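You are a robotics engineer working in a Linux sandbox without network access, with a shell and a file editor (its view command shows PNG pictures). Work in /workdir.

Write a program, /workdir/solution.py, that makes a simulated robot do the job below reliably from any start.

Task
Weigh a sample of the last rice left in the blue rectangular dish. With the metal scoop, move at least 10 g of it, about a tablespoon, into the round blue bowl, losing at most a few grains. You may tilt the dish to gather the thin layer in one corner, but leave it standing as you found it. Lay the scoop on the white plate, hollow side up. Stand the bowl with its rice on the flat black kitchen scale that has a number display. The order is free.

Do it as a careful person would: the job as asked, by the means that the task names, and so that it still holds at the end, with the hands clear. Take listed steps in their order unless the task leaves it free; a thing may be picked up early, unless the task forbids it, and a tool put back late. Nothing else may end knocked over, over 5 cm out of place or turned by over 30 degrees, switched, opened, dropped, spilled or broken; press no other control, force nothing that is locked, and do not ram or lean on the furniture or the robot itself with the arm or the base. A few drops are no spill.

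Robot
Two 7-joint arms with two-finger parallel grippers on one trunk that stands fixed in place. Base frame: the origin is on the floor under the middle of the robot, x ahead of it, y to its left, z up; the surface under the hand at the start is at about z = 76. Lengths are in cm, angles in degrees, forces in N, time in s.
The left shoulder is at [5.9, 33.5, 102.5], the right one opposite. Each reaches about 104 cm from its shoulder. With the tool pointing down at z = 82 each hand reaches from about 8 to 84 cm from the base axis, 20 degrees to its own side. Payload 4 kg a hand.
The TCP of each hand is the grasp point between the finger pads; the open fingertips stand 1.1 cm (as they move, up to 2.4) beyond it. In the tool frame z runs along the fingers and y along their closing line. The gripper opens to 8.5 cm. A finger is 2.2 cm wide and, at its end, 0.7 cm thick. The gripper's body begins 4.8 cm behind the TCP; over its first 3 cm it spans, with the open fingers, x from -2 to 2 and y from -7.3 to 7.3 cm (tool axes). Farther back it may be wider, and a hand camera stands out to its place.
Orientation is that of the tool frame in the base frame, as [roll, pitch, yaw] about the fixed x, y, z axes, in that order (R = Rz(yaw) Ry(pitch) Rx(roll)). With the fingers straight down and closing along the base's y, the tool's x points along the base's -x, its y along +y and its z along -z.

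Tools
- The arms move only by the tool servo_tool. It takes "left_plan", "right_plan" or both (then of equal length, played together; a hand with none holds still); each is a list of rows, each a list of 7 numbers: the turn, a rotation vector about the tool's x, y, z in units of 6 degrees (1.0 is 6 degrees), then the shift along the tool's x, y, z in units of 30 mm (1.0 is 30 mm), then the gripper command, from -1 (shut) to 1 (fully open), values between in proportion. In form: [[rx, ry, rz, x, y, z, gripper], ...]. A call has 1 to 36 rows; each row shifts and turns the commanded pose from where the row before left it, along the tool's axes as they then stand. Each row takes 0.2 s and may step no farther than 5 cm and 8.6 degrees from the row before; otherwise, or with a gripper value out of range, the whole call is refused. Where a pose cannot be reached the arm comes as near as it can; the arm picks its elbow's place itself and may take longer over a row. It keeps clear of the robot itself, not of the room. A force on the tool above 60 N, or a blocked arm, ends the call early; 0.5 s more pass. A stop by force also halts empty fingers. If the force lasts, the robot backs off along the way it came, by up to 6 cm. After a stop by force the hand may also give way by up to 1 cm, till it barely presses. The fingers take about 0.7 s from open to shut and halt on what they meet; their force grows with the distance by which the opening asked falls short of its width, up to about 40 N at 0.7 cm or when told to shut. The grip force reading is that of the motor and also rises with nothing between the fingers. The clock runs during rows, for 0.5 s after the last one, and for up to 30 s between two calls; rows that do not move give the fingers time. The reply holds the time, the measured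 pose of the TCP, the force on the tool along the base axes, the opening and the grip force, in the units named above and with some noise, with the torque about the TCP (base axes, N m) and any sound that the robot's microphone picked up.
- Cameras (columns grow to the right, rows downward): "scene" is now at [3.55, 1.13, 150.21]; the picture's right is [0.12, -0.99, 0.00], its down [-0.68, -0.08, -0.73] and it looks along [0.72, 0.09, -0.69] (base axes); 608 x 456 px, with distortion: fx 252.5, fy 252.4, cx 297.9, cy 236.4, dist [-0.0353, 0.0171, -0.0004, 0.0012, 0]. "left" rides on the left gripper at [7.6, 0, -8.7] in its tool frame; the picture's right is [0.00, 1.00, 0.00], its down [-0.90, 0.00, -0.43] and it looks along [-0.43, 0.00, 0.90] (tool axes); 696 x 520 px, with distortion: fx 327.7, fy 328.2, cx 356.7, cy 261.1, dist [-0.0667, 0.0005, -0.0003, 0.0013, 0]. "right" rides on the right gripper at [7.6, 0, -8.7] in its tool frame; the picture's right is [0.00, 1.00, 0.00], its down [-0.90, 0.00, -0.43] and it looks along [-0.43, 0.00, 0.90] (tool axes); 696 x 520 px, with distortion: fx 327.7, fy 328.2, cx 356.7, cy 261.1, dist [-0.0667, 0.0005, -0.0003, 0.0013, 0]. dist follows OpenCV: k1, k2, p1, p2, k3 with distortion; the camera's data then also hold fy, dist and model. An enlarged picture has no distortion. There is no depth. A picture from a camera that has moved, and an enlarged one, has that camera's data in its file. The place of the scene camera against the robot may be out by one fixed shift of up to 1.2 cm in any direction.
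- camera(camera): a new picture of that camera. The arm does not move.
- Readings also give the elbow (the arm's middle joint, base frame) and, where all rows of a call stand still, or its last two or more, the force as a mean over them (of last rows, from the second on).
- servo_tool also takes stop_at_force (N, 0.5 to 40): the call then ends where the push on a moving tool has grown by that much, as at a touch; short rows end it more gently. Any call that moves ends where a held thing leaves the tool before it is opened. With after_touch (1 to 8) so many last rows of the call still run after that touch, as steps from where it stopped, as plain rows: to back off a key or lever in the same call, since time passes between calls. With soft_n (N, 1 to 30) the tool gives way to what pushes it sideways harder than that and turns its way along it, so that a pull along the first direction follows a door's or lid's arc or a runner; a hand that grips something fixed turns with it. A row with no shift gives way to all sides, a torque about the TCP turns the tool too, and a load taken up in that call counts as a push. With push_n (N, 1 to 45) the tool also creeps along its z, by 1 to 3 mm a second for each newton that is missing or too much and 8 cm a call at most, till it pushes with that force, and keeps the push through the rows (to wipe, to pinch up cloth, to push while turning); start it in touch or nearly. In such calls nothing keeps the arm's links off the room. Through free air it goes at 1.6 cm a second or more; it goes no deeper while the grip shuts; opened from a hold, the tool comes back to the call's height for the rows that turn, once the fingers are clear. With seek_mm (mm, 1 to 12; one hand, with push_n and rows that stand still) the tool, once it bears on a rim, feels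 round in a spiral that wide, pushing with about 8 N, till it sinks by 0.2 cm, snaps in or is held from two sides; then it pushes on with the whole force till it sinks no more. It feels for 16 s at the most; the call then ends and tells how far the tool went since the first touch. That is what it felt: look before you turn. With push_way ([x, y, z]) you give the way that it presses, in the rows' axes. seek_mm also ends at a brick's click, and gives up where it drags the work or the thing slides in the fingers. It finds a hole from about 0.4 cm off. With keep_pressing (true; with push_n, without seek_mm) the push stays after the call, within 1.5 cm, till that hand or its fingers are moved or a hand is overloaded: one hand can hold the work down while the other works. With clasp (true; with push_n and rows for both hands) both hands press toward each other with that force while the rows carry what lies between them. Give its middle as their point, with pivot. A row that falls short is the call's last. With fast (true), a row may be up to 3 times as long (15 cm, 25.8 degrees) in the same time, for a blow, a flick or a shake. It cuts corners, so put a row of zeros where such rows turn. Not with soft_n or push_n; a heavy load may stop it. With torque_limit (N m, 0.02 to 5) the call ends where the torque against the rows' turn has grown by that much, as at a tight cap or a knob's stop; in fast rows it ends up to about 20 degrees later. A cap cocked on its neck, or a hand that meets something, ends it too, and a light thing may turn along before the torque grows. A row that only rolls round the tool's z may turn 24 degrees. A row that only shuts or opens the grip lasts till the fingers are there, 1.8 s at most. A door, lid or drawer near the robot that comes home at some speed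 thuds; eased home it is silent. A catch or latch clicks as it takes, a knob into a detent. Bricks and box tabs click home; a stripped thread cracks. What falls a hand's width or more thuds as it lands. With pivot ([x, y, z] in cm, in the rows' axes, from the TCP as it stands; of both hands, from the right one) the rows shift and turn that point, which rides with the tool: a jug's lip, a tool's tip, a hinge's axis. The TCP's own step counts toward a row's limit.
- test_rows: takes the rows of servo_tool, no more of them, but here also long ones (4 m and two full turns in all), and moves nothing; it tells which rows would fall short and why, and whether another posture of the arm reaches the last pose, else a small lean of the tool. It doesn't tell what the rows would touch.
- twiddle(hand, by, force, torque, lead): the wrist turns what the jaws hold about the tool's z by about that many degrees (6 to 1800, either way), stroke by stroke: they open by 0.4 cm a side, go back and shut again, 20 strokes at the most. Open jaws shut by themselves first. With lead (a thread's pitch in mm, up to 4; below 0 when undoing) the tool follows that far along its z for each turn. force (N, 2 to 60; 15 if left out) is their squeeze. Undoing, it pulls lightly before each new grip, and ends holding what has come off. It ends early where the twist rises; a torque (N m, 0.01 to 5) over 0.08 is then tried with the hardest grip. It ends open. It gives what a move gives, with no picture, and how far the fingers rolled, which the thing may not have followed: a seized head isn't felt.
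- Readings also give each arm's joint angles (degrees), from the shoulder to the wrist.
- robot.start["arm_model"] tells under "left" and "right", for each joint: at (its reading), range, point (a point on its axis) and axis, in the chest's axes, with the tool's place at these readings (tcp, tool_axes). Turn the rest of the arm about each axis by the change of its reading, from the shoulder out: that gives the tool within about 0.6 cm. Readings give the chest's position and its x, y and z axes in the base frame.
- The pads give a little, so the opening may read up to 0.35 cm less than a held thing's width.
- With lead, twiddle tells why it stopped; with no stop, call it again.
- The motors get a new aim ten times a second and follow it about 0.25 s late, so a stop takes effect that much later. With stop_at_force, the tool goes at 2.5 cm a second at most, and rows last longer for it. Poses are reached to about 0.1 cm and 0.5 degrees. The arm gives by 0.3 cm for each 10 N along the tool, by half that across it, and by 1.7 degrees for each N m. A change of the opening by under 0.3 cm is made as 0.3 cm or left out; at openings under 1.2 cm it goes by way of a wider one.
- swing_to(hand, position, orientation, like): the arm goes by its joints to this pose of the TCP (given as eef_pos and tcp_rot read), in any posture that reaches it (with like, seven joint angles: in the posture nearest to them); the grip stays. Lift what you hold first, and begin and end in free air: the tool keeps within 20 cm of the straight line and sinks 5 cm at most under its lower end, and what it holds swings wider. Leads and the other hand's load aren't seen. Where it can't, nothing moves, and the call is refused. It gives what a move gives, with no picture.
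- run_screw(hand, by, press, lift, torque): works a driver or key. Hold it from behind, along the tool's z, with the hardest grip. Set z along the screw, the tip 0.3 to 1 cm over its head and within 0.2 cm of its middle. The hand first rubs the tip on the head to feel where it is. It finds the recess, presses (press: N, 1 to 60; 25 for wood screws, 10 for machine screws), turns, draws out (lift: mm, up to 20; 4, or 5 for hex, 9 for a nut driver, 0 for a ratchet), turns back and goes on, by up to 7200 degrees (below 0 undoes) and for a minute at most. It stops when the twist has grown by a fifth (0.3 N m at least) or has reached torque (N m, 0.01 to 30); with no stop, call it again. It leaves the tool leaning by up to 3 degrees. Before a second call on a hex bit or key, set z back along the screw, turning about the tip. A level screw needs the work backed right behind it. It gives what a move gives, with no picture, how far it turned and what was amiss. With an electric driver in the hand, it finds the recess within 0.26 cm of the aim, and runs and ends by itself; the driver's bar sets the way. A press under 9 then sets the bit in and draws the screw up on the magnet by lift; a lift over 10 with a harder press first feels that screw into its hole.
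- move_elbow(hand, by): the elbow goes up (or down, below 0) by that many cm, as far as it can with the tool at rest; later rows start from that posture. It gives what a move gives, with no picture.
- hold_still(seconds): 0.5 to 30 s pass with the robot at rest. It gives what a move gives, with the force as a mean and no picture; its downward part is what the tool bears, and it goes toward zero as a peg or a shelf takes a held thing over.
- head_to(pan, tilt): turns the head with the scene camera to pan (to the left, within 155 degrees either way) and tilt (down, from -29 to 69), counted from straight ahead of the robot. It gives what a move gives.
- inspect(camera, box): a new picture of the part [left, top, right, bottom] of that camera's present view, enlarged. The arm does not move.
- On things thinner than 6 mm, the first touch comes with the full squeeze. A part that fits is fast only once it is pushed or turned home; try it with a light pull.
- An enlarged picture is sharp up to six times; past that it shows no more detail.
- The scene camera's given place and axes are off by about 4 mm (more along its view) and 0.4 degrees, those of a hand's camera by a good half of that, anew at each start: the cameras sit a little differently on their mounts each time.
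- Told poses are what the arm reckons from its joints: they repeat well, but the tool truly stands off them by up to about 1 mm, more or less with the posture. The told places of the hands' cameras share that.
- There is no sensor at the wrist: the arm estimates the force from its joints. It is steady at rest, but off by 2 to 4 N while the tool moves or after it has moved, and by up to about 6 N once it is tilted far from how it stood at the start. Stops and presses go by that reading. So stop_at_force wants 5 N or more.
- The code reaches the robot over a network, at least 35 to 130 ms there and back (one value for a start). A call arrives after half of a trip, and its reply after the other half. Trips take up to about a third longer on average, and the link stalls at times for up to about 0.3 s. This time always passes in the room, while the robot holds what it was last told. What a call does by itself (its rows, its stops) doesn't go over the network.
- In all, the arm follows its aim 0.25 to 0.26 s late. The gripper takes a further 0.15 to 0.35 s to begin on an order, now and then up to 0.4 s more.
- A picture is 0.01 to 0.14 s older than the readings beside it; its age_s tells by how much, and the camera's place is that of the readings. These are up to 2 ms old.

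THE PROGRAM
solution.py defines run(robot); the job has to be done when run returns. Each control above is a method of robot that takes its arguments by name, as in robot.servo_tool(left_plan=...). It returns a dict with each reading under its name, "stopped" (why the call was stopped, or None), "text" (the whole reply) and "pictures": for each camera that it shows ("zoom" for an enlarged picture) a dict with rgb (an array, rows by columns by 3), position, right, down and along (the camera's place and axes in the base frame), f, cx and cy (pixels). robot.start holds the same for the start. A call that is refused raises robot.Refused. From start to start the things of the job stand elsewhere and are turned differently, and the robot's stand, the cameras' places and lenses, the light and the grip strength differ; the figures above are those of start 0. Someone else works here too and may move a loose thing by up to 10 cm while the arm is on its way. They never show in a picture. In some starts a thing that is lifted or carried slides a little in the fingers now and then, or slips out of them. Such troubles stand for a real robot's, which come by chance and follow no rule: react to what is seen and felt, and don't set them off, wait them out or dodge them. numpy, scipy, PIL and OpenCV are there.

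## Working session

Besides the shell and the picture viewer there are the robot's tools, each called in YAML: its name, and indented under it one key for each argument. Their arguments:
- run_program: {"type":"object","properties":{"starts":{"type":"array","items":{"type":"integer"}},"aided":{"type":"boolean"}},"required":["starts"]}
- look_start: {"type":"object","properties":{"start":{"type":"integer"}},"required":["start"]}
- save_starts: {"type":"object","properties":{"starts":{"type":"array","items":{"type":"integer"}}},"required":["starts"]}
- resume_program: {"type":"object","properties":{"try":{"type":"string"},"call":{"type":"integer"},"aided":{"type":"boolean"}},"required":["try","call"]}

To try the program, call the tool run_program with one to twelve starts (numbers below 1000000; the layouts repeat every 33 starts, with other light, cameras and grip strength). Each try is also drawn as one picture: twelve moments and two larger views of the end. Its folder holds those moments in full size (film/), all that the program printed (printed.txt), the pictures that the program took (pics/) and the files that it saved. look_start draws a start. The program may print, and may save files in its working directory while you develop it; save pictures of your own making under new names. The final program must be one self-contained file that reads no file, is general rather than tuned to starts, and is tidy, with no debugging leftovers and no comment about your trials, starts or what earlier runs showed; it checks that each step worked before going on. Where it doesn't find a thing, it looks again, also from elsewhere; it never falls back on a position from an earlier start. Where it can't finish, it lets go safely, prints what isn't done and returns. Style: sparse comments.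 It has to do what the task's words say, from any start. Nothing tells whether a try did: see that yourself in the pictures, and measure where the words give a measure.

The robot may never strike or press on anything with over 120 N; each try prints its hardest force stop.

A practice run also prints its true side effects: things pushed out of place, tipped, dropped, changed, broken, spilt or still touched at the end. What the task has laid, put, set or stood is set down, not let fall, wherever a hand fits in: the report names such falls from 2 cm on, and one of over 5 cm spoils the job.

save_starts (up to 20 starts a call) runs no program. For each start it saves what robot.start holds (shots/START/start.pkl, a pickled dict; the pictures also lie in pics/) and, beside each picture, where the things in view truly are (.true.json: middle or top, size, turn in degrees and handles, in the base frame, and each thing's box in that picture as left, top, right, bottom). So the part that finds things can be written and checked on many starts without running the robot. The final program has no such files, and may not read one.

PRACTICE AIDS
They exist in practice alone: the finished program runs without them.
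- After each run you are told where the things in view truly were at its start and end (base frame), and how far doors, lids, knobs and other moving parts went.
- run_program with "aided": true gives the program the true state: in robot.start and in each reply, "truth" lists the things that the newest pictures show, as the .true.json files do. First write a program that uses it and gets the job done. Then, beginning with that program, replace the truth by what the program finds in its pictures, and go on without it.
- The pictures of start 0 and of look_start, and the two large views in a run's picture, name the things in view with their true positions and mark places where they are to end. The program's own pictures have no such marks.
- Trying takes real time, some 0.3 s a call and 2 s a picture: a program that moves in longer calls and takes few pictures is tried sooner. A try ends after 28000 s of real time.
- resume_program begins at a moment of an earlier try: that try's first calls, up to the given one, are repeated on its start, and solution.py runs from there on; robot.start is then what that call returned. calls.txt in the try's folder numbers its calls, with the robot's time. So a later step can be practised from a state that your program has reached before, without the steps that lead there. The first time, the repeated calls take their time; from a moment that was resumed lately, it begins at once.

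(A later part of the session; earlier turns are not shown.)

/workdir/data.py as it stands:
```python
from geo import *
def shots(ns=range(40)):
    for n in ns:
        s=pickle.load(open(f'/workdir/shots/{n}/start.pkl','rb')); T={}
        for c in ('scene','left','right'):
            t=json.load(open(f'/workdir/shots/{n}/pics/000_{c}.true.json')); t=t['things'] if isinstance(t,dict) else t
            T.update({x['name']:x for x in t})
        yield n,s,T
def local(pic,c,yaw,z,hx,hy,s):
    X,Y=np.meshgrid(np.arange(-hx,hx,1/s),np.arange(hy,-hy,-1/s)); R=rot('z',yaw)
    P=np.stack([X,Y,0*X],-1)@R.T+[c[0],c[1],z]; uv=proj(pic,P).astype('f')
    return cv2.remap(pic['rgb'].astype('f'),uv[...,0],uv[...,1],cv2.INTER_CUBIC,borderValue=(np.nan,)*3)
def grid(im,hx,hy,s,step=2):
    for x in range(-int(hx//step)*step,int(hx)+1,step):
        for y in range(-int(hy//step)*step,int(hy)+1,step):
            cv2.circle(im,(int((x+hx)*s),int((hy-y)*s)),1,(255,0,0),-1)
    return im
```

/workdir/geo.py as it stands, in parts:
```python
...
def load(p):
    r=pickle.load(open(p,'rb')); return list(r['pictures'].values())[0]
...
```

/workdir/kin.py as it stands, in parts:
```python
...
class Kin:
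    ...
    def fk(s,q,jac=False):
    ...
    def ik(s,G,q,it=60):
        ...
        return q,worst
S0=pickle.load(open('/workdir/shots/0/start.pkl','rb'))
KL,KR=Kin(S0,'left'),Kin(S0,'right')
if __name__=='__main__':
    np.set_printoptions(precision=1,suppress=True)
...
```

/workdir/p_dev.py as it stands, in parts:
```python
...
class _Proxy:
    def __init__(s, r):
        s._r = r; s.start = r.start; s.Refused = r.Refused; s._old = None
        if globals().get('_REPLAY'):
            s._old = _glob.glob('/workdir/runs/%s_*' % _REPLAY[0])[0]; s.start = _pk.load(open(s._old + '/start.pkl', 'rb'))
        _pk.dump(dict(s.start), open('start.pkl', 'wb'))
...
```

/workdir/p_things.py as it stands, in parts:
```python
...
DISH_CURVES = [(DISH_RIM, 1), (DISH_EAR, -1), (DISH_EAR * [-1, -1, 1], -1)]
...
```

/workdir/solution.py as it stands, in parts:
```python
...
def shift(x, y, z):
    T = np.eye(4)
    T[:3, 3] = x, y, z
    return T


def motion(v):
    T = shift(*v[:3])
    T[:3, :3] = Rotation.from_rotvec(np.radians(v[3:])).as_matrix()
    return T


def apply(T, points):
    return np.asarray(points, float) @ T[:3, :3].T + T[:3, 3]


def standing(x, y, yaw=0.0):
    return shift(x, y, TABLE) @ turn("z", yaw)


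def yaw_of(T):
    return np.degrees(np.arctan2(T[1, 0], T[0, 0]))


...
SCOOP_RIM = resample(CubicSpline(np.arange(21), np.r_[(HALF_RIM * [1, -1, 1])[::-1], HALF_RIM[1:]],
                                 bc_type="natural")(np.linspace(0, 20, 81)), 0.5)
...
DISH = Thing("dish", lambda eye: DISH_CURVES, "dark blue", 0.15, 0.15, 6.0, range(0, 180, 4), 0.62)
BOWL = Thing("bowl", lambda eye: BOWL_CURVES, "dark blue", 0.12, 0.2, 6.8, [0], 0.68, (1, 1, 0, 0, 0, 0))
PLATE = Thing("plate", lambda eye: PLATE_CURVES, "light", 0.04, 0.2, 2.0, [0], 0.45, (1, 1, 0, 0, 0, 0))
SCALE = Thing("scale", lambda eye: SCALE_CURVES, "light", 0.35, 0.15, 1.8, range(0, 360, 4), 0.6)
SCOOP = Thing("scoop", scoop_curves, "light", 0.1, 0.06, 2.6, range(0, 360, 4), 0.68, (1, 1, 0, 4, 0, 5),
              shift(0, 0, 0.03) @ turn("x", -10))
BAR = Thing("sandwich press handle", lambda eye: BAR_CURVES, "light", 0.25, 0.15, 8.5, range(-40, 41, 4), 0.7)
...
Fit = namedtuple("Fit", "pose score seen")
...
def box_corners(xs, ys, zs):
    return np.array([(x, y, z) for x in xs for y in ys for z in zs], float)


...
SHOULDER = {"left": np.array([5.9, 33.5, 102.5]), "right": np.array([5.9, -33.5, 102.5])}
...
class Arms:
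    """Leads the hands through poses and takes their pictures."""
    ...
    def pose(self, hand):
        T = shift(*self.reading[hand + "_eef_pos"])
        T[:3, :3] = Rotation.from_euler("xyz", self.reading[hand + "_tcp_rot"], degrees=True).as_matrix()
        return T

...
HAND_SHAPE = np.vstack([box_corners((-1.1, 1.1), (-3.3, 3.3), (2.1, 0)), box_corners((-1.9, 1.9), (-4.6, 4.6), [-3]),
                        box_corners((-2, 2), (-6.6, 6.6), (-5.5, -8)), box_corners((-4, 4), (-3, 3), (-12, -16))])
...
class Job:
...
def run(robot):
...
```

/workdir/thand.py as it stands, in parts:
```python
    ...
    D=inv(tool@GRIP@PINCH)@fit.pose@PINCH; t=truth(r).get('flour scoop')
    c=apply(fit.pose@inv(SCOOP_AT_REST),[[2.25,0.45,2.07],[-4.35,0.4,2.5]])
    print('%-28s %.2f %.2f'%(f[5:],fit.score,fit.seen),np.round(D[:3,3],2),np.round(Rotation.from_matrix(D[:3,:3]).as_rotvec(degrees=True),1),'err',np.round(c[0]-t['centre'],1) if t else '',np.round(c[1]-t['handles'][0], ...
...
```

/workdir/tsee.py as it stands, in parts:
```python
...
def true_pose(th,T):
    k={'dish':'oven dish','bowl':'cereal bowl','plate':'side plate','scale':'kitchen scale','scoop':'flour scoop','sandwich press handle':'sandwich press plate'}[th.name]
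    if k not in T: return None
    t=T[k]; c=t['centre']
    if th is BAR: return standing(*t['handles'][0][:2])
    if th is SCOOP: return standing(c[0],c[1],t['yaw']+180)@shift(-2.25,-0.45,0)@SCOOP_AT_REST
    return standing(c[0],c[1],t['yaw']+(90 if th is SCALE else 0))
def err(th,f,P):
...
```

```bash
cd /workdir && sed -i 's/SCOOP_AT_REST/SCOOP.rest/' tsee.py thand.py && cat > dry.py <<'E'
import sys,pickle,numpy as np
import solution as S
from solution import *
from data import shots
from kin import Kin
np.set_printoptions(precision=1,suppress=True,linewidth=200)
def tp(th,T):
    k={'dish':'oven dish','bowl':'cereal bowl','plate':'side plate','scale':'kitchen scale','scoop':'flour scoop','sandwich press handle':'sandwich press plate'}[th.name]
    t=T[k]; c=t['centre']
    if th is BAR: return standing(*t['handles'][0][:2])
    if th is SCOOP: return standing(c[0],c[1],t['yaw']+180)@shift(-2.25,-0.45,0)@SCOOP.rest
    return standing(c[0],c[1],0 if th in (BOWL,PLATE) else t['yaw']+(90 if th is SCALE else 0))
HAND=np.vstack([HAND_SHAPE,box_corners((6,9.5),(-2.5,2.5),(-8,-11)),box_corners((-4.5,4.5),(-4.5,4.5),(-22,-31,-35))])
class Fake:
    class Refused(Exception): pass
    def __init__(s,st,T):
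        s.start=st; s.T=T; s.K={h:Kin(st,h) for h in SHOULDER}; s.q={h:np.array(st[h+'_joint angles'],float) for h in SHOULDER}
        s.cmd={h:s.K[h].fk(s.q[h]) for h in SHOULDER}; s.op={h:8.5 for h in SHOULDER}; s.t=0; s.notes={}; s.pl={th.name:tp(th,T) for th in (DISH,BOWL,PLATE,SCALE,SCOOP,BAR)}
        s.start=dict(st,**s.read()); s.held={}
    def read(s):
        r={'stopped':None,'text':''}
        for h in SHOULDER:
            P=s.K[h].fk(s.q[h]); r[h+'_eef_pos']=P[:3,3]; r[h+'_tcp_rot']=Rotation.from_matrix(P[:3,:3]).as_euler('xyz',degrees=True); r[h+'_opening']=s.op[h]; r[h+'_joint angles']=s.q[h]
        return r
    def who(s):
        f=sys._getframe(2); n=[]
        while f: 
            if isinstance(f.f_locals.get('self'),Job) and f.f_code.co_name not in('carry','attempt','carry_bowl','<genexpr>'): n.append(f.f_code.co_name)
            f=f.f_back
        return '/'.join(n[:2][::-1])
    def note(s,k,v,lo):
        if v<lo: k=(s.who(),k); s.notes[k]=min(s.notes.get(k,99),round(v,1))
    def check(s,h,P):
        sets={'hand':apply(P,HAND)}
        if h in s.held and h=='left': sets['scoop']=apply(P@s.held[h],np.vstack([SCOOP_RIM,box_corners(np.linspace(0,13,8),[0],[0])]))
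        for nm,p in sets.items():
            def box(c,half,top): return max(0,0) + np.min(np.maximum(np.max(np.abs(p[:,:2]-c[:2])-half,1),p[:,2]-top))
            s.note(nm+'-table',p[:,2].min()-76,-0.3 )
            if 'slow cooker' in s.T: s.note(nm+'-cooker',box(np.array(s.T['slow cooker']['centre']),(14,17),99),1.5)
            b=s.pl[BAR.name][:3,3]; s.note(nm+'-bar',box(b+[2,0,0],(3.4,11.5),85.9),1.2); s.note(nm+'-press',box(b+[18,0,0],(14,15),88),1.2)
            if nm=='hand':
                s.note(nm+'-dish',box(s.pl['dish'][:3,3],(8.7,10.2),82),0.8)
                if h=='left': s.note(nm+'-bowl',np.min(np.maximum(norm(p[:,:2]-s.pl['bowl'][:2,3],axis=1)-7.5,p[:,2]-82.8)),1)
    def go(s,h,plan,real):
        q=s.q[h]; P=s.K[h].fk(q); worst=0
        for r in plan:
            if real: assert norm(r[:3])*6<8.6 and norm(r[3:6])*3<=5
            P0=P; P=P@motion([*np.array(r[3:6])*3,*np.array(r[:3])*6]); n=1 if real else 6
            for k in range(1,n+1):
                q,e=s.K[h].ik(P0@motion(np.array([*np.array(r[3:6])*3,*np.array(r[:3])*6])*k/n),q,25); worst=max(worst,e)
            if real:
                s.check(h,P); s.note('bend(j5>60)',abs(q[5]) if abs(q[4])>60 else 99,12); s.note('j7 left',175-abs(q[6]),3)
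        return q,worst
    def test_rows(s,**k):
        (n,p),=k.items(); assert len(p)<=36
        return {'text':'every row is in reach' if s.go(n[:-5],p,False)[1]<0.5 else 'no'}
    def servo_tool(s,**k):
        for h in SHOULDER:
            p=k.get(h+'_plan')
            if p:
                assert len(p)<=36
                s.q[h],e=s.go(h,p,True); s.note('reach',-e,-0.4); g=p[-1][6]; nm={'left':'scoop','right':'bowl'}[h]; P=s.K[h].fk(s.q[h])
                if g==-1 and h not in s.held: s.held[h]=inv(P)@s.pl[nm]
                if h in s.held: s.pl[nm]=P@s.held[h]
                if g!=-1: s.held.pop(h,None)
                s.op[h]=(2.05 if h=='left' else 1.15) if g==-1 else 4.25*(g+1)
                if V: print(s.who(),h,len(p),P[:3,3],s.q[h].round(),round(e,1))
        s.t+=0.2*max(len(p) for n,p in k.items() if n.endswith('plan'))+0.6
        return s.read()
class DV:
    def hide(s,*a): pass
def look(self,h):
    v=DV(); v.tool=self.pose(h); return v
def spot(self,view,th,anywhere=False):
    self.places[th.name]=self.robot.pl[th.name]; return True
Arms.look=look; Job.spot=spot
S.fit_held_scoop=S.fit_held_bowl=lambda v,e:Fit(e,0.9,1)
def ga(v,f,hx,*a): return 33 if hx==7 else 9 if f[2,2]>0 else 0
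S.grain_area=ga
V=len(sys.argv)>2
for n,st,T in shots(eval(sys.argv[1])):
    f=Fake(st,T)
    if MOVE:=__import__('os').environ.get('MOVE'):
        nm,dx,dy=MOVE.split(','); f.pl[nm]=shift(float(dx),float(dy),0)@f.pl[nm]
    print('==',n,'scoop',f.pl['scoop'][:2,3],round(yaw_of(f.pl['scoop'])),'dish',f.pl['dish'][:2,3],'bowl',f.pl['bowl'][:2,3],'plate',f.pl['plate'][:2,3],'bar',f.pl[BAR.name][:2,3],flush=True)
    run(f); print('   t=%.0f'%f.t,'; '.join('%s %s %s'%(*k,v) for k,v in f.notes.items()),flush=True)
E
time (python3 dry.py "range(0,17)" > d1.txt 2>&1 & python3 dry.py "range(17,33)" > d2.txt 2>&1; wait); cat d1.txt d2.txt
```

```text
== 0 scoop [59.7 30.4] 15 dish [59.  7.] bowl [ 55.5 -20.1] plate [62.5 54.8] bar [66.1 -7. ]
   t=92 move_rice/dig hand-dish -1.4
== 1 scoop [67.2 31.3] -178 dish [59. 12.] bowl [ 53.8 -12.1] plate [60.5 54.4] bar [66.1 -2. ]
   t=104 move_rice/dig hand-dish -1.3
Traceback (most recent call last):
  File "/workdir/dry.py", line 82, in <module>
    f=Fake(st,T)
  File "/workdir/dry.py", line 18, in __init__
    s.cmd={h:s.K[h].fk(s.q[h]) for h in SHOULDER}; s.op={h:8.5 for h in SHOULDER}; s.t=0; s.notes={}; s.pl={th.name:tp(th,T) for th in (DISH,BOWL,PLATE,SCALE,SCOOP,BAR)}
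                                                                                                                    ~~^^^^^^
  File "/workdir/dry.py", line 9, in tp
    t=T[k]; c=t['centre']
      ~^^^
KeyError: 'kitchen scale'
Traceback (most recent call last):
  File "/workdir/dry.py", line 82, in <module>
    f=Fake(st,T)
  File "/workdir/dry.py", line 18, in __init__
    s.cmd={h:s.K[h].fk(s.q[h]) for h in SHOULDER}; s.op={h:8.5 for h in SHOULDER}; s.t=0; s.notes={}; s.pl={th.name:tp(th,T) for th in (DISH,BOWL,PLATE,SCALE,SCOOP,BAR)}
                                                                                                                    ~~^^^^^^
  File "/workdir/dry.py", line 9, in tp
    t=T[k]; c=t['centre']
      ~^^^
KeyError: 'sandwich press plate'
real	0m1.983s
user	0m2.495s
sys	0m0.122s
```

```bash
cd /workdir && python3 - <<'E'
s=open('dry.py').read()
s=s.replace("    t=T[k]; c=t['centre']\n","""    if k not in T:
        d=np.array(T['oven dish']['centre']); print('   (no truth for',k,')')
        return standing(*(d[:2]+{'scale':(6,-48),'plate':(2,47),'sandwich press handle':(7,-14)}[th.name]))
    t=T[k]; c=t['centre']
""")
s=s.replace("""s.note(nm+'-dish',box(s.pl['dish'][:3,3],(8.7,10.2),82),0.8)""","""e=apply(s.pl['dish'],np.vstack([c for c,_ in DISH_CURVES])); d=p[:,None]-e[None]; d[...,2]=np.maximum(d[...,2],0); s.note('hand-dish',norm(d,axis=2).min(),1.2)""")
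open('dry.py','w').write(s)
E
time (python3 dry.py "range(0,17)" > d1.txt 2>&1 & python3 dry.py "range(17,33)" > d2.txt 2>&1; wait); cat d1.txt d2.txt
```

```text
== 0 scoop [59.7 30.4] 15 dish [59.  7.] bowl [ 55.5 -20.1] plate [62.5 54.8] bar [66.1 -7. ]
   t=92 move_rice/dig hand-dish 0.7
== 1 scoop [67.2 31.3] -178 dish [59. 12.] bowl [ 53.8 -12.1] plate [60.5 54.4] bar [66.1 -2. ]
   t=104 move_rice/dig hand-dish 0.8
   (no truth for kitchen scale )
== 2 scoop [64.3 31.7] 111 dish [59.  7.] bowl [ 55.1 -21.6] plate [63.2 58.3] bar [66.1 -7. ]
   t=110 move_rice/dig hand-dish 0.8
== 3 scoop [57.8 21.6] 0 dish [59.  2.] bowl [ 60. -23.] plate [58.9 45.7] bar [ 66.1 -12. ]
   t=92 take_scoop/close_on_scoop bend(j5>60) 9.6; move_rice/dig hand-dish 0.7
   (no truth for kitchen scale )
   (no truth for sandwich press plate )
== 4 scoop [67.8 16.6] 0 dish [67.1 -4.4] bowl [ 66.  -31.7] plate [74.1 37.8] bar [ 74.1 -18.4]
Setback: a pose was out of reach.
Setback: a pose was out of reach.
Setback: a pose was out of reach.
Setback: a pose was out of reach.
Setback: a pose was out of reach.
Not done: moving 10 g of rice into the bowl.
Setback: a pose was out of reach.
Setback: a pose was out of reach.
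Setback: a pose was out of reach.
Setback: a pose was out of reach.
Not done: laying the scoop on the plate.
   t=51 take_scoop/close_on_scoop j7 left 0.0; take_scoop/close_on_scoop bend(j5>60) 1.3; take_scoop/close_on_scoop reach -19.1; regroup/rise j7 left 1.3; regroup/rise bend(j5>60) 8.0
== 5 scoop [65.6 30.7] -155 dish [59.  7.] bowl [ 61.8 -22.2] plate [60.2 56. ] bar [66.1 -7. ]
   t=103 move_rice/dig hand-dish 0.8; move_rice/pour scoop-bar 0.0
== 6 scoop [57.8 26.6] 0 dish [59.  7.] bowl [ 60.9 -23. ] plate [64.5 45.2] bar [66.1 -7. ]
Setback: a pose was out of reach.
Setback: a pose was out of reach.
Setback: a pose was out of reach.
Setback: a pose was out of reach.
Setback: a pose was out of reach.
Not done: moving 10 g of rice into the bowl.
Setback: a pose was out of reach.
Setback: a pose was out of reach.
Setback: a pose was out of reach.
Setback: a pose was out of reach.
Not done: laying the scoop on the plate.
   t=64 take_scoop/close_on_scoop bend(j5>60) 6.8; dig/hover j7 left 0.0; dig/hover reach -12.3; regroup j7 left 0.0; regroup/rise j7 left 0.0; lay_scoop/hover j7 left 0.0; lay_scoop/hover reach -2.1
== 7 scoop [57.8 21.6] 0 dish [59.  2.] bowl [ 53.1 -20.6] plate [58.9 53. ] bar [ 66.1 -12. ]
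   t=91 take_scoop/close_on_scoop bend(j5>60) 9.7; move_rice/dig hand-dish 0.7
== 8 scoop [57.8 31.6] 0 dish [59. 12.] bowl [ 54.5 -13.9] plate [58.4 57. ] bar [66.1 -2. ]
Setback: a pose was out of reach.
Setback: a pose was out of reach.
Setback: a pose was out of reach.
Setback: a pose was out of reach.
Setback: a pose was out of reach.
Not done: moving 10 g of rice into the bowl.
Setback: a pose was out of reach.
Setback: a pose was out of reach.
Setback: a pose was out of reach.
Setback: a pose was out of reach.
Not done: laying the scoop on the plate.
   t=65 dig/hover j7 left 0.0; dig/hover reach -13.6; regroup j7 left 0.0; regroup/rise j7 left 0.0; lay_scoop/hover j7 left 0.0; lay_scoop/hover reach -3.0
== 9 scoop [53.4 28. ] 2 dish [59.  7.] bowl [ 55.8 -19.8] plate [62.  49.1] bar [66.1 -7. ]
   t=103 move_rice/dig hand-dish 0.8
== 10 scoop [57.8 26.6] 0 dish [59.3  4.7] bowl [ 53.6 -18.7] plate [55.4 46.8] bar [66.1 -7. ]
Setback: a pose was out of reach.
Setback: a pose was out of reach.
Setback: a pose was out of reach.
Setback: a pose was out of reach.
Setback: a pose was out of reach.
Not done: moving 10 g of rice into the bowl.
Setback: a pose was out of reach.
Setback: a pose was out of reach.
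Setback: a pose was out of reach.
Setback: a pose was out of reach.
Not done: laying the scoop on the plate.
   t=66 take_scoop/close_on_scoop bend(j5>60) 6.8; dig/hover j7 left 0.0; dig/hover reach -15.5; regroup j7 left 0.0; regroup/rise j7 left 0.0; lay_scoop/hover j7 left 0.0; lay_scoop/hover reach -7.0
== 11 scoop [57.8 26.6] 0 dish [59.  7.] bowl [ 58.4 -18. ] plate [59.9 52.6] bar [66.1 -7. ]
Setback: a pose was out of reach.
Setback: a pose was out of reach.
Setback: a pose was out of reach.
Setback: a pose was out of reach.
Setback: a pose was out of reach.
Not done: moving 10 g of rice into the bowl.
   t=54 take_scoop/close_on_scoop bend(j5>60) 6.9; dig/hover j7 left 0.0; dig/hover reach -12.3; regroup j7 left 0.0; regroup/rise j7 left 0.0; lay_scoop/hover j7 left 0.0; lay_scoop/hover reach -0.7; lay_scoop/put_scoop_down j7 left 0.0; lay_scoop/put_scoop_down reach -0.4
== 12 scoop [57.8 31.6] 0 dish [59. 12.] bowl [ 54.7 -14.5] plate [57.1 51.8] bar [66.1 -2. ]
   t=91 move_rice/dig hand-dish 0.7
== 13 scoop [57.8 26.6] 0 dish [59.  7.] bowl [ 58.6 -19.6] plate [60.4 55.6] bar [66.1 -7. ]
Setback: a pose was out of reach.
Setback: a pose was out of reach.
Setback: a pose was out of reach.
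Setback: a pose was out of reach.
Setback: a pose was out of reach.
Not done: moving 10 g of rice into the bowl.
Setback: a pose was out of reach.
Setback: a pose was out of reach.
Setback: a pose was out of reach.
Setback: a pose was out of reach.
Not done: laying the scoop on the plate.
   t=66 take_scoop/close_on_scoop bend(j5>60) 7.0; dig/hover j7 left 0.0; dig/hover reach -12.3; regroup j7 left 0.0; regroup/rise j7 left 0.0; lay_scoop/hover j7 left 0.0; lay_scoop/hover reach -2.4
== 14 scoop [57.8 26.6] 0 dish [59.  7.] bowl [ 57.9 -21.9] plate [57.2 52.7] bar [66.1 -7. ]
Setback: a pose was out of reach.
Setback: a pose was out of reach.
Setback: a pose was out of reach.
Setback: a pose was out of reach.
Setback: a pose was out of reach.
Not done: moving 10 g of rice into the bowl.
Setback: a pose was out of reach.
Setback: a pose was out of reach.
Setback: a pose was out of reach.
Setback: a pose was out of reach.
Not done: laying the scoop on the plate.
   t=64 take_scoop/close_on_scoop bend(j5>60) 6.9; dig/hover j7 left 0.0; dig/hover reach -12.3; regroup j7 left 0.0; regroup/rise j7 left 0.0; lay_scoop/hover j7 left 0.0; lay_scoop/hover reach -5.9
== 15 scoop [62.  41.6] 5 dish [59. 12.] bowl [ 60.5 -15.3] plate [59.5 66.4] bar [66.1 -2. ]
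   t=93 move_rice/dig hand-dish 0.7; move_rice/pour scoop-bar 0.7; lay_scoop/hover bend(j5>60) 1.2
== 16 scoop [57.8 21.6] 0 dish [59.  2.] bowl [ 58. -24.] plate [58. 41.] bar [ 66.1 -12. ]
   t=91 take_scoop/close_on_scoop bend(j5>60) 9.8; move_rice/take_scoop scoop-cooker 0.0; dig/hover scoop-cooker 1.3; move_rice/dig hand-dish 0.7
   (no truth for sandwich press plate )
== 17 scoop [64.2 23.9] -5 dish [61.  -1.2] bowl [ 65.5 -26.5] plate [66.2 45.2] bar [ 68.  -15.2]
   t=92 move_rice/dig hand-dish 0.7; move_rice/pour scoop-bar 0.7
== 18 scoop [64.3 33.4] 167 dish [59. 12.] bowl [ 55.7 -14.2] plate [58.1 54.9] bar [66.1 -2. ]
   t=104 turn_scoop_round/lay_scoop_at scoop-cooker 0.4; lay_scoop_at/put_scoop_down scoop-cooker 0.4; move_rice/take_scoop scoop-cooker -3.4; dig/hover scoop-cooker -1.7; move_rice/dig hand-dish 0.8; lay_scoop/put_scoop_down bend(j5>60) 11.3
== 19 scoop [57.8 26.6] 0 dish [59.  7.] bowl [ 56.3 -20.6] plate [61.7 46.5] bar [66.1 -7. ]
Setback: a pose was out of reach.
Setback: a pose was out of reach.
Setback: a pose was out of reach.
Setback: a pose was out of reach.
Setback: a pose was out of reach.
Not done: moving 10 g of rice into the bowl.
Setback: a pose was out of reach.
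Setback: a pose was out of reach.
Setback: a pose was out of reach.
Setback: a pose was out of reach.
Not done: laying the scoop on the plate.
   t=64 take_scoop/close_on_scoop bend(j5>60) 6.7; dig/hover j7 left 0.0; dig/hover reach -12.3; regroup j7 left 0.0; regroup/rise j7 left 0.0; lay_scoop/hover j7 left 0.0; lay_scoop/hover reach -2.7
== 20 scoop [59.1 28.4] 4 dish [59.  7.] bowl [ 57.7 -22.4] plate [63.  45.6] bar [66.1 -7. ]
Setback: a pose was out of reach.
Setback: a pose was out of reach.
Setback: a pose was out of reach.
Setback: a pose was out of reach.
Setback: a pose was out of reach.
Not done: moving 10 g of rice into the bowl.
Setback: a pose was out of reach.
Setback: a pose was out of reach.
Setback: a pose was out of reach.
Setback: a pose was out of reach.
Not done: laying the scoop on the plate.
   t=64 take_scoop/close_on_scoop bend(j5>60) 6.2; dig/hover j7 left 0.0; dig/hover reach -12.4; regroup j7 left 0.0; regroup/rise j7 left 0.0; lay_scoop/hover j7 left 0.0; lay_scoop/hover reach -2.4
== 21 scoop [57.8 26.6] 0 dish [59.  7.] bowl [ 54.3 -20.6] plate [57.7 57.9] bar [66.1 -7. ]
Setback: a pose was out of reach.
Setback: a pose was out of reach.
Setback: a pose was out of reach.
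Setback: a pose was out of reach.
Setback: a pose was out of reach.
Not done: moving 10 g of rice into the bowl.
Setback: a pose was out of reach.
Setback: a pose was out of reach.
Setback: a pose was out of reach.
Setback: a pose was out of reach.
Not done: laying the scoop on the plate.
   t=65 take_scoop/close_on_scoop bend(j5>60) 6.9; move_rice/take_scoop scoop-cooker 0.0; dig/hover scoop-cooker 1.3; dig/hover j7 left 0.0; dig/hover reach -12.3; regroup j7 left 0.0; regroup/rise j7 left 0.0; lay_scoop/hover j7 left 0.0; lay_scoop/hover reach -3.8; let_go scoop-cooker 0.4; let_go/put_scoop_down scoop-cooker 0.4
== 22 scoop [57.8 31.6] 0 dish [59. 12.] bowl [ 60.7 -12.9] plate [63.8 57.9] bar [66.1 -2. ]
Setback: a pose was out of reach.
Setback: a pose was out of reach.
Setback: a pose was out of reach.
Setback: a pose was out of reach.
Setback: a pose was out of reach.
Not done: moving 10 g of rice into the bowl.
   t=54 dig/hover j7 left 0.0; dig/hover reach -13.6; regroup j7 left 0.0; regroup/rise j7 left 0.0; lay_scoop/put_scoop_down bend(j5>60) 1.8
== 23 scoop [57.8 21.6] 0 dish [59.  2.] bowl [ 53.9 -23.3] plate [65.1 53.3] bar [ 66.1 -12. ]
   t=91 take_scoop/close_on_scoop bend(j5>60) 9.6; move_rice/dig hand-dish 0.7
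== 24 scoop [58.7 39.6] -159 dish [59. 12.] bowl [ 56.2 -12.9] plate [57.3 61.8] bar [66.1 -2. ]
   t=102 move_rice/dig hand-dish 0.8
== 25 scoop [57.8 31.6] 0 dish [59. 12.] bowl [ 58.  -17.4] plate [58.5 51.8] bar [66.1 -2. ]
Setback: a pose was out of reach.
Setback: a pose was out of reach.
Setback: a pose was out of reach.
Setback: a pose was out of reach.
Setback: a pose was out of reach.
Not done: moving 10 g of rice into the bowl.
   t=53 move_rice/take_scoop scoop-cooker 0.0; dig/hover scoop-cooker 1.3; dig/hover j7 left 0.0; dig/hover reach -13.6; regroup j7 left 0.0; regroup/rise j7 left 0.0; lay_scoop/hover j7 left 0.0; lay_scoop/put_scoop_down j7 left 0.0
== 26 scoop [57.8 31.6] 0 dish [59. 12.] bowl [ 58. -14.] plate [62.9 52.4] bar [66.1 -2. ]
Setback: a pose was out of reach.
Setback: a pose was out of reach.
Setback: a pose was out of reach.
Setback: a pose was out of reach.
Setback: a pose was out of reach.
Not done: moving 10 g of rice into the bowl.
   t=54 dig/hover j7 left 0.0; dig/hover reach -13.6; regroup j7 left 0.0; regroup/rise j7 left 0.0; lay_scoop/hover j7 left 0.0; lay_scoop/hover reach -0.4; lay_scoop/put_scoop_down j7 left 0.0
   (no truth for sandwich press plate )
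== 27 scoop [62.8 21.6] 0 dish [64.  2.] bowl [ 65.1 -27.4] plate [65.8 44.8] bar [ 71. -12.]
   t=93 take_scoop/close_on_scoop bend(j5>60) 3.5; dig/hover bend(j5>60) 7.2; move_rice/dig hand-dish 0.7; move_rice/pour j7 left 0.0; move_rice/pour bend(j5>60) 0.2; move_rice/pour reach -15.9
== 28 scoop [57.8 21.6] 0 dish [59.  2.] bowl [ 53.6 -21.9] plate [61.1 51.3] bar [ 66.1 -12. ]
   t=91 take_scoop/close_on_scoop bend(j5>60) 9.6; move_rice/dig hand-dish 0.7
== 29 scoop [57.8 26.6] 0 dish [59.  7.] bowl [ 57.8 -22.9] plate [59.3 57.2] bar [66.1 -7. ]
Setback: a pose was out of reach.
Setback: a pose was out of reach.
Setback: a pose was out of reach.
Setback: a pose was out of reach.
Setback: a pose was out of reach.
Not done: moving 10 g of rice into the bowl.
Setback: a pose was out of reach.
Setback: a pose was out of reach.
Setback: a pose was out of reach.
Setback: a pose was out of reach.
Not done: laying the scoop on the plate.
   t=65 take_scoop/close_on_scoop bend(j5>60) 6.8; dig/hover j7 left 0.0; dig/hover reach -12.3; regroup j7 left 0.0; regroup/rise j7 left 0.0; lay_scoop/hover j7 left 0.0; lay_scoop/hover reach -3.3
== 30 scoop [63.5 26.3] -8 dish [64.  2.] bowl [ 62.9 -22.9] plate [70.3 46.1] bar [ 71.1 -12. ]
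   t=92 move_rice/dig hand-dish 0.7
   (no truth for kitchen scale )
   (no truth for sandwich press plate )
== 31 scoop [62.2 38.2] -124 dish [59.  7.] bowl [ 53.6 -16.3] plate [57.8 59.8] bar [66. -7.]
   t=102 move_rice/take_scoop scoop-cooker -1.6; dig/hover scoop-cooker -0.1; move_rice/dig hand-dish 0.8
== 32 scoop [61.2 23. ] -169 dish [59.  2.] bowl [ 62.  -19.7] plate [59.1 52.7] bar [ 66.1 -12. ]
   t=103 move_rice/dig hand-dish 0.8; move_rice/pour scoop-bar 0.2
real	0m12.689s
user	0m23.301s
sys	0m0.206s
```

```bash
cd /workdir && python3 dry.py "[7]" v | cut -c1-150 | head -24; python3 dry.py "[6]" v | cut -c1-150 | head -12; grep -h "^#.*left rows\|left_joint" runs/00[3-8]*/printed.txt | cut -c1-170 | head -20; ls runs/008*/; head -c 1500 runs/008*/printed.txt
```

```text
== 7 scoop [57.8 21.6] 0 dish [59.  2.] bowl [ 53.1 -20.6] plate [58.9 53. ] bar [ 66.1 -12. ]
survey left 4 [ 60.8  32.2 111.6] [-22.  45. -69.  48.  44. 105. 156.] 0.0
survey right 4 [ 59.9 -23.6 111.7] [-15.  42. -66.  50.  39. 101. 149.] 0.0
take_scoop/close_on_scoop left 25 [54.7 21.9 83.6] [ -19.   69.  -67.  139.  137.   90. -130.] 0.0
take_scoop/close_on_scoop right 25 [ 44. -52. 104.] [-70.  34. -74.  86.  33.  84. 126.] 0.0
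take_scoop/close_on_scoop left 4 [54.7 21.9 78.6] [ -16.   75.  -59.  138.  146.   92. -134.] 0.0
take_scoop/close_on_scoop left 1 [54.7 21.9 78.6] [ -16.   75.  -59.  138.  146.   92. -134.] 0.0
move_rice/take_scoop left 6 [58.7 21.9 91.6] [ -26.   58.  -78.  130.  125.   77. -116.] 0.0
dig/hover left 12 [58.4 16.  97.5] [ -34.   70. -101.   85.   60.   75.   41.] 0.0
move_rice/dig left 3 [58.4 15.5 91.9] [-23.  65. -89.  84.  65.  79.  36.] 0.0
move_rice/dig left 23 [58.4  9.7 85.8] [-36.  86. -92.  95.  66.  51.  42.] 0.0
move_rice/dig left 6 [58.4 10.4 93.3] [-36.  79. -97.  92.  59.  56.  43.] 0.0
pour/hover left 9 [54.6 -6.  93.3] [-17.  75. -92.  89.  62.  49.  33.] 0.0
move_rice/pour left 25 [ 53.3 -15.7  96. ] [   1.   63.  -62.   68.    6.   50. -103.] 0.0
move_rice/pour left 9 [54.1 -8.5 95.4] [-20.  89. -81.  80.  -0.  43. -74.] 0.0
move_rice/pour left 4 [ 53.3 -15.7 104. ] [   2.   57.  -63.   61.    4.   59. -107.] 0.0
dig/hover left 21 [56.1 16.  97.5] [ -36.   67. -100.   90.   57.   72.   40.] 0.0
move_rice/dig left 3 [56.1 15.5 91.9] [-24.  62. -87.  89.  63.  76.  34.] 0.0
move_rice/dig left 23 [56.1  9.7 85.8] [-37.  84. -90. 100.  66.  47.  40.] 0.0
move_rice/dig left 6 [56.1 10.4 93.3] [-38.  78. -96.  97.  59.  53.  40.] 0.0
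pour/hover left 9 [54.6 -6.  93.3] [-17.  75. -91.  89.  61.  48.  34.] 0.0
move_rice/pour left 25 [ 53.3 -15.7  96. ] [   1.   62.  -61.   68.    5.   50. -102.] 0.0
move_rice/pour left 9 [54.1 -8.5 95.4] [-20.  88. -80.  80.  -2.  43. -73.] 0.0
move_rice/pour left 4 [ 53.3 -15.7 104. ] [   2.   57.  -62.   61.    3.   59. -106.] 0.0
== 6 scoop [57.8 26.6] 0 dish [59.  7.] bowl [ 60.9 -23. ] plate [64.5 45.2] bar [66.1 -7. ]
survey left 4 [ 60.8  32.1 111.6] [-22.  45. -69.  48.  44. 105. 156.] 0.0
survey right 4 [ 60.  -23.6 111.7] [-15.  42. -65.  50.  39. 101. 149.] 0.0
take_scoop/close_on_scoop left 25 [54.7 26.9 83.6] [-30.  69. -68. 142. -39. -84.  56.] 0.0
take_scoop/close_on_scoop right 25 [ 44. -52. 104.] [-70.  34. -74.  86.  33.  84. 126.] 0.0
take_scoop/close_on_scoop left 4 [54.7 26.9 78.6] [-29.  81. -65. 141. -30. -92.  58.] 0.0
take_scoop/close_on_scoop left 1 [54.7 26.9 78.6] [-29.  81. -65. 141. -30. -92.  58.] 0.0
move_rice/take_scoop left 6 [58.7 26.9 91.6] [-37.  62. -84. 132. -54. -76.  72.] 0.0
dig/hover left 12 [57.4 20.5 97.6] [ -22.   95. -144.   91.  -87. -115.  175.] 12.3
Setback: a pose was out of reach.
regroup left 1 [57.4 20.5 97.6] [ -27.   92. -136.   91.  -92. -108.  175.] 0.1
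regroup/rise left 1 [ 57.4  20.5 100. ] [ -27.   88. -136.   89.  -95. -108.  175.] 0.0
left_joint angles: [-11.6, 23.7, -34.1, 89.8, 13.8, 70.7, 155.0]
left_joint angles: [30.2, 23.4, 21.2, 140.5, -1.7, -21.7, -11.8]
left_joint angles: [23.4, 41.5, 15.3, 139.1, 1.1, -38.6, -16.2]
left_joint angles: [27.9, 25.7, 19.5, 137.1, -1.2, -20.7, -11.9]
left_joint angles: [-46.0, 67.2, -98.3, 92.1, 39.7, 66.8, 44.9]
left_joint angles: [-58.4, 61.9, -94.4, 119.1, 75.2, 26.6, 37.6]
left_joint angles: [-37.3, 73.0, -89.4, 77.2, 18.3, 90.7, 31.9]
left_joint angles: [-42.1, 68.1, -96.1, 83.9, 39.4, 70.0, 48.2]
left_joint angles: [-25.6, 91.8, -132.0, 108.2, -90.6, -99.4, 175.4]
a.pkl
b.pkl
c.pkl
calls.txt
d.pkl
e.pkl
f.pkl
film
film.png
g.pkl
pics
printed.txt
solution.py
za.pkl
zb.pkl
zc.pkl
zd.pkl
ze.pkl
zf.pkl
zg.pkl
go right [ 42.04 -48.03 100.05] err [-0.05  0.02 -0.05] 0.2 F [0.9, 0.3, 0.4] open 8.53 None [] t 26.4 real 26.5 [-50.8, 17.4, -36.4, 98.3, 10.9, 67.7, 131.6]
go left [42.56 -8.6  90.85] err [-0.06  0.03 -0.03] 0.1 F [-0.2, 0.8, -1.9] open 1.95 None [] t 29.8 real 37.4 [52.2, 26.3, -2.2, 124.4, -36.1, -17.8, 39.6]
go left [43.75 -9.95 89.69] err [ 0.03  0.01 -0.  ] 0.5 F [-0.7, 0.4, 1.1] open 1.95 None [] t 31.4 real 13.6 [78.7, 32.4, 37.3, 109.2, -43.6, 17.4, 43.6]
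1 every row is in reach
-1 every row is in reach
go left [ 41.66 -14.51  90.37] err [-0.01  0.02  0.05] 0.3 F [0.3, 0.2, -0.3] open 1.95 None [] t 33.8 real 25.3 [79.0, 35.0, 42.3, 104.5, -63.9, 31.7, 2.7]
go left [ 42.53 -16.41  92.11] err [ 0.07 -0.02 -0.01] 0.2 F [0.3, 0.9, 1.0] open 1.95 None [] t 35.5 real 16.9 [76.7, 35.3, 43.1, 103.5, -74.4, 36.0, -16.4]
go left [ 43.71 -17.33  93.27] err [0.02 0.06 0.05] 0.1 F [0.7, 1.7, 0.2] open 1.95 None [] t 37.0 real 14.7 [74.8, 35.0, 42.1, 103.9, -81.8, 36.0, -28.6]
go left [ 45.05 -17.53  94.24] err [ 0.02 -0.12 -0.02] 0.2 F [0.5, 1.0, 0.5] open 1.95 None [] t 38.4 real 12.9 [74.1, 34.9, 42.4, 105.2, -89.9, 35.7, -40.2]
go left [ 46.92 -17.31  95.08] err [0.01 0.12 0.01] 0.2 F [-0.1, 0.4, -1.0] open 1.95 None [] t 39.6 real 13.1 [72.0, 34.6, 40.8, 106.3, -97.3, 34.2, -51.8]
go left [ 48.77 -16.27  95.43] err [ 0.04 -0.03  0.02] 0.5 F [-0.9, 0.6, -0.4] open 1.95 None [] t 41.2 real 15.8 [71.0, 34.2, 39.6, 108.8, -107.9, 31.4, -65.7]
```

```bash
cd /workdir && cat > rows_of.py <<'E'
import sys,pickle,glob,os,io,contextlib,numpy as np
def rows_of(run):
    R=glob.glob('/workdir/runs/%s_*'%run)[0]; src=open(R+'/solution.py').read().split('# ====')[0]
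    g={'__name__':'x'}; exec(src,g); log=[]
    class Rb:
        start=pickle.load(open(R+'/start.pkl','rb')); n=0; last=start
        class Refused(Exception): pass
        def __getattr__(s,name):
            def f(**k):
                s.n+=1; r=pickle.load(open(glob.glob(R+'/[cs]%03d.pkl'%s.n)[0],'rb'))
                if name=='servo_tool':
                    for h in ('left','right'):
                        if h+'_plan' in k and not r['stopped']: log.append((s.n,h,s.last[h+'_joint angles'],k[h+'_plan'],r[h+'_joint angles']))
                    s.last=r
                return r
            return f
    try: g['run'](Rb())
    except Exception as e: print(repr(e))
    return Rb.start,log
if __name__=='__main__':
    pickle.dump(rows_of(sys.argv[1]),open('/workdir/v/rows%s.pkl'%sys.argv[1],'wb'))
E
python3 rows_of.py 012; cat > t5.py <<'E'
import pickle,numpy as np
from kin import Kin,Rot
from solution import motion,inv
from scipy.optimize import least_squares
np.set_printoptions(precision=1,suppress=True,linewidth=200)
st,log=pickle.load(open('v/rows012.pkl','rb')); K={h:Kin(st,h) for h in('left','right')}
def follow(k,q,rows,w,pull=None):
    q=np.array(q,float); P=k.fk(q)
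    for r in rows:
        P0=P
        for s in (0.5,1):
            P=P0@motion(np.array([*np.array(r[3:6])*3,*np.array(r[:3])*6])*s)
            for it in range(3):
                T,J,_=k.fk(q,True); e=np.r_[P[:3,3]-T[:3,3],20*Rot.from_matrix(P[:3,:3]@T[:3,:3].T).as_rotvec()]
                Ji=(w[:,None]*J.T)@inv((J*w)@J.T+0.1*np.eye(6)); d=Ji@e
                if pull is not None and it==0: d+=(np.eye(7)-Ji@J)@pull(q)
                q=np.clip(q+np.degrees(d),*k.rng.T)
    return q
if __name__=='__main__':
  for n,h,a,rows,b in log:
    if len(rows)>3: 
        q=follow(K[h],a,rows,np.ones(7)); print(n,h,len(rows),np.array(b),'diff',q-b)
E
python3 t5.py
```

```text
1 left 4 [-10.7  34.7 -26.4  48.5  14.7  97.3 171.1] diff [ 0.2 -0.1  0.4  0.2 -0.2 -0.2 -0.1]
1 right 4 [-11.4  37.7 -49.4  50.5  27.4  97.4 154.9] diff [-0.   0.1 -0.3  0.   0.1 -0.  -0.1]
4 left 25 [ 45.4  44.8  26.7 139.8  -9.8 -47.5 -23.3] diff [ 4.9  1.8  7.2  0.6  5.5  0.1 -7.7]
4 right 25 [-54.7  20.9 -39.7  87.1  13.3  76.6 143.8] diff [-0.4  0.3 -0.9 -0.3  0.7  0.4 -0.7]
6 left 4 [ 42.7  54.5  23.6 140.9 -10.6 -58.4 -27.3] diff [ 0.3 -0.2  0.5 -0.2  0.2  1.  -0. ]
9 left 5 [ 45.1  32.9  31.3 134.   -6.7 -32.1 -18.5] diff [-0.5  0.  -0.5  0.1 -0.2 -0.3  0.3]
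10 left 13 [-15.9  37.5 -41.7  79.    9.8  62.   74.3] diff [-2.2  1.3 -4.6  0.1  3.6  0.3 -2.6]
13 left 31 [-28.7  54.1 -58.2  90.5   5.   39.4  82.8] diff [ 0.3 -0.   0.2 -0.2 -0.1  0.2  0.2]
15 left 9 [ -0.8  42.3 -45.5  94.    4.2  28.1  58.9] diff [-0.1  0.  -0.  -0.  -0.4  0.   0.3]
17 left 24 [ 17.4  42.4 -16.9  85.6 -55.8  41.8 -68. ] diff [ 0.3 -0.4  0.1  0.4  0.1 -0.5 -0.1]
20 left 22 [-13.9  32.9 -36.4  84.1   4.7  59.8  76.8] diff [-0.2  0.4 -0.4 -0.7  0.1  0.7  0.4]
23 left 30 [-25.7  48.7 -52.8  91.9  -1.2  41.8  83.6] diff [ 0.2 -0.3  0.6 -0.  -0.2  0.1  0.2]
25 left 9 [ -1.1  42.6 -44.   94.1  -2.5  28.   63.3] diff [ 0.2 -0.1  0.3 -0.  -0.5  0.2  0.3]
27 left 4 [  6.3  44.  -43.9  93.3   0.4  19.3  64.1] diff [-0.5  0.1 -0.5  0.3 -0.4 -0.4  0.9]
29 left 27 [ 40.   40.1   2.4  79.6 -50.6  39.1 -91.2] diff [ 0.6  0.   0.9 -0.3 -0.1  0.5 -0.4]
32 left 22 [-19.7  39.8 -28.1  73.8 -16.   70.9  96.6] diff [-0.4 -0.  -0.8 -0.1  0.8 -0.2 -0.5]
33 right 6 [-19.7  36.9 -39.1  51.9  13.9 102.2 118.4] diff [-0.3 -0.2 -0.6  0.5  0.2 -0.5 -0.4]
35 left 10 [-82.4  53.7 -35.1 111.3 -67.2  39.  140. ] diff [-0.7  0.4 -0.8  0.3  0.3 -0.8 -0. ]
37 left 4 [-83.1  63.6 -34.5 110.6 -69.9  34.8 149.6] diff [ 0.2 -0.1  0.2 -0.2  0.4  0.2 -0.3]
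40 left 5 [-83.3  47.3 -35.2 111.6 -65.5  42.  133. ] diff [ 0.3  0.1  0.4 -0.3  0.3  0.4 -0.2]
43 right 8 [ -8.2  18.  -23.9 129.1  33.3  20.8  46.2] diff [-1.3  0.  -1.2 -0.2  0.2  0.3  0.5]
45 right 4 [  4.7  26.7  -7.2 130.   45.5   9.3  34.9] diff [-0.5  0.1 -0.4  0.3 -0.1 -0.3  0.5]
47 right 5 [  9.1  19.4  -2.3 133.5  47.7   6.7  32.5] diff [ 3.6 -0.3  4.   0.6  1.1 -1.2 -1.8]
48 right 12 [-42.   38.8 -37.8 105.6  44.9  23.7  66.7] diff [-0.2  0.3 -0.3 -0.3 -0.2  0.5  0.5]
50 right 6 [-40.8  43.4 -39.  100.   42.7  32.1  69.8] diff [ 0.4  0.   0.2  0.   0.2  0.1 -0.4]
52 right 7 [-63.1  28.6 -62.5  75.1  17.5  73.1  98. ] diff [-0.3  0.8 -1.5 -0.2  1.3  0.3 -0.6]
```

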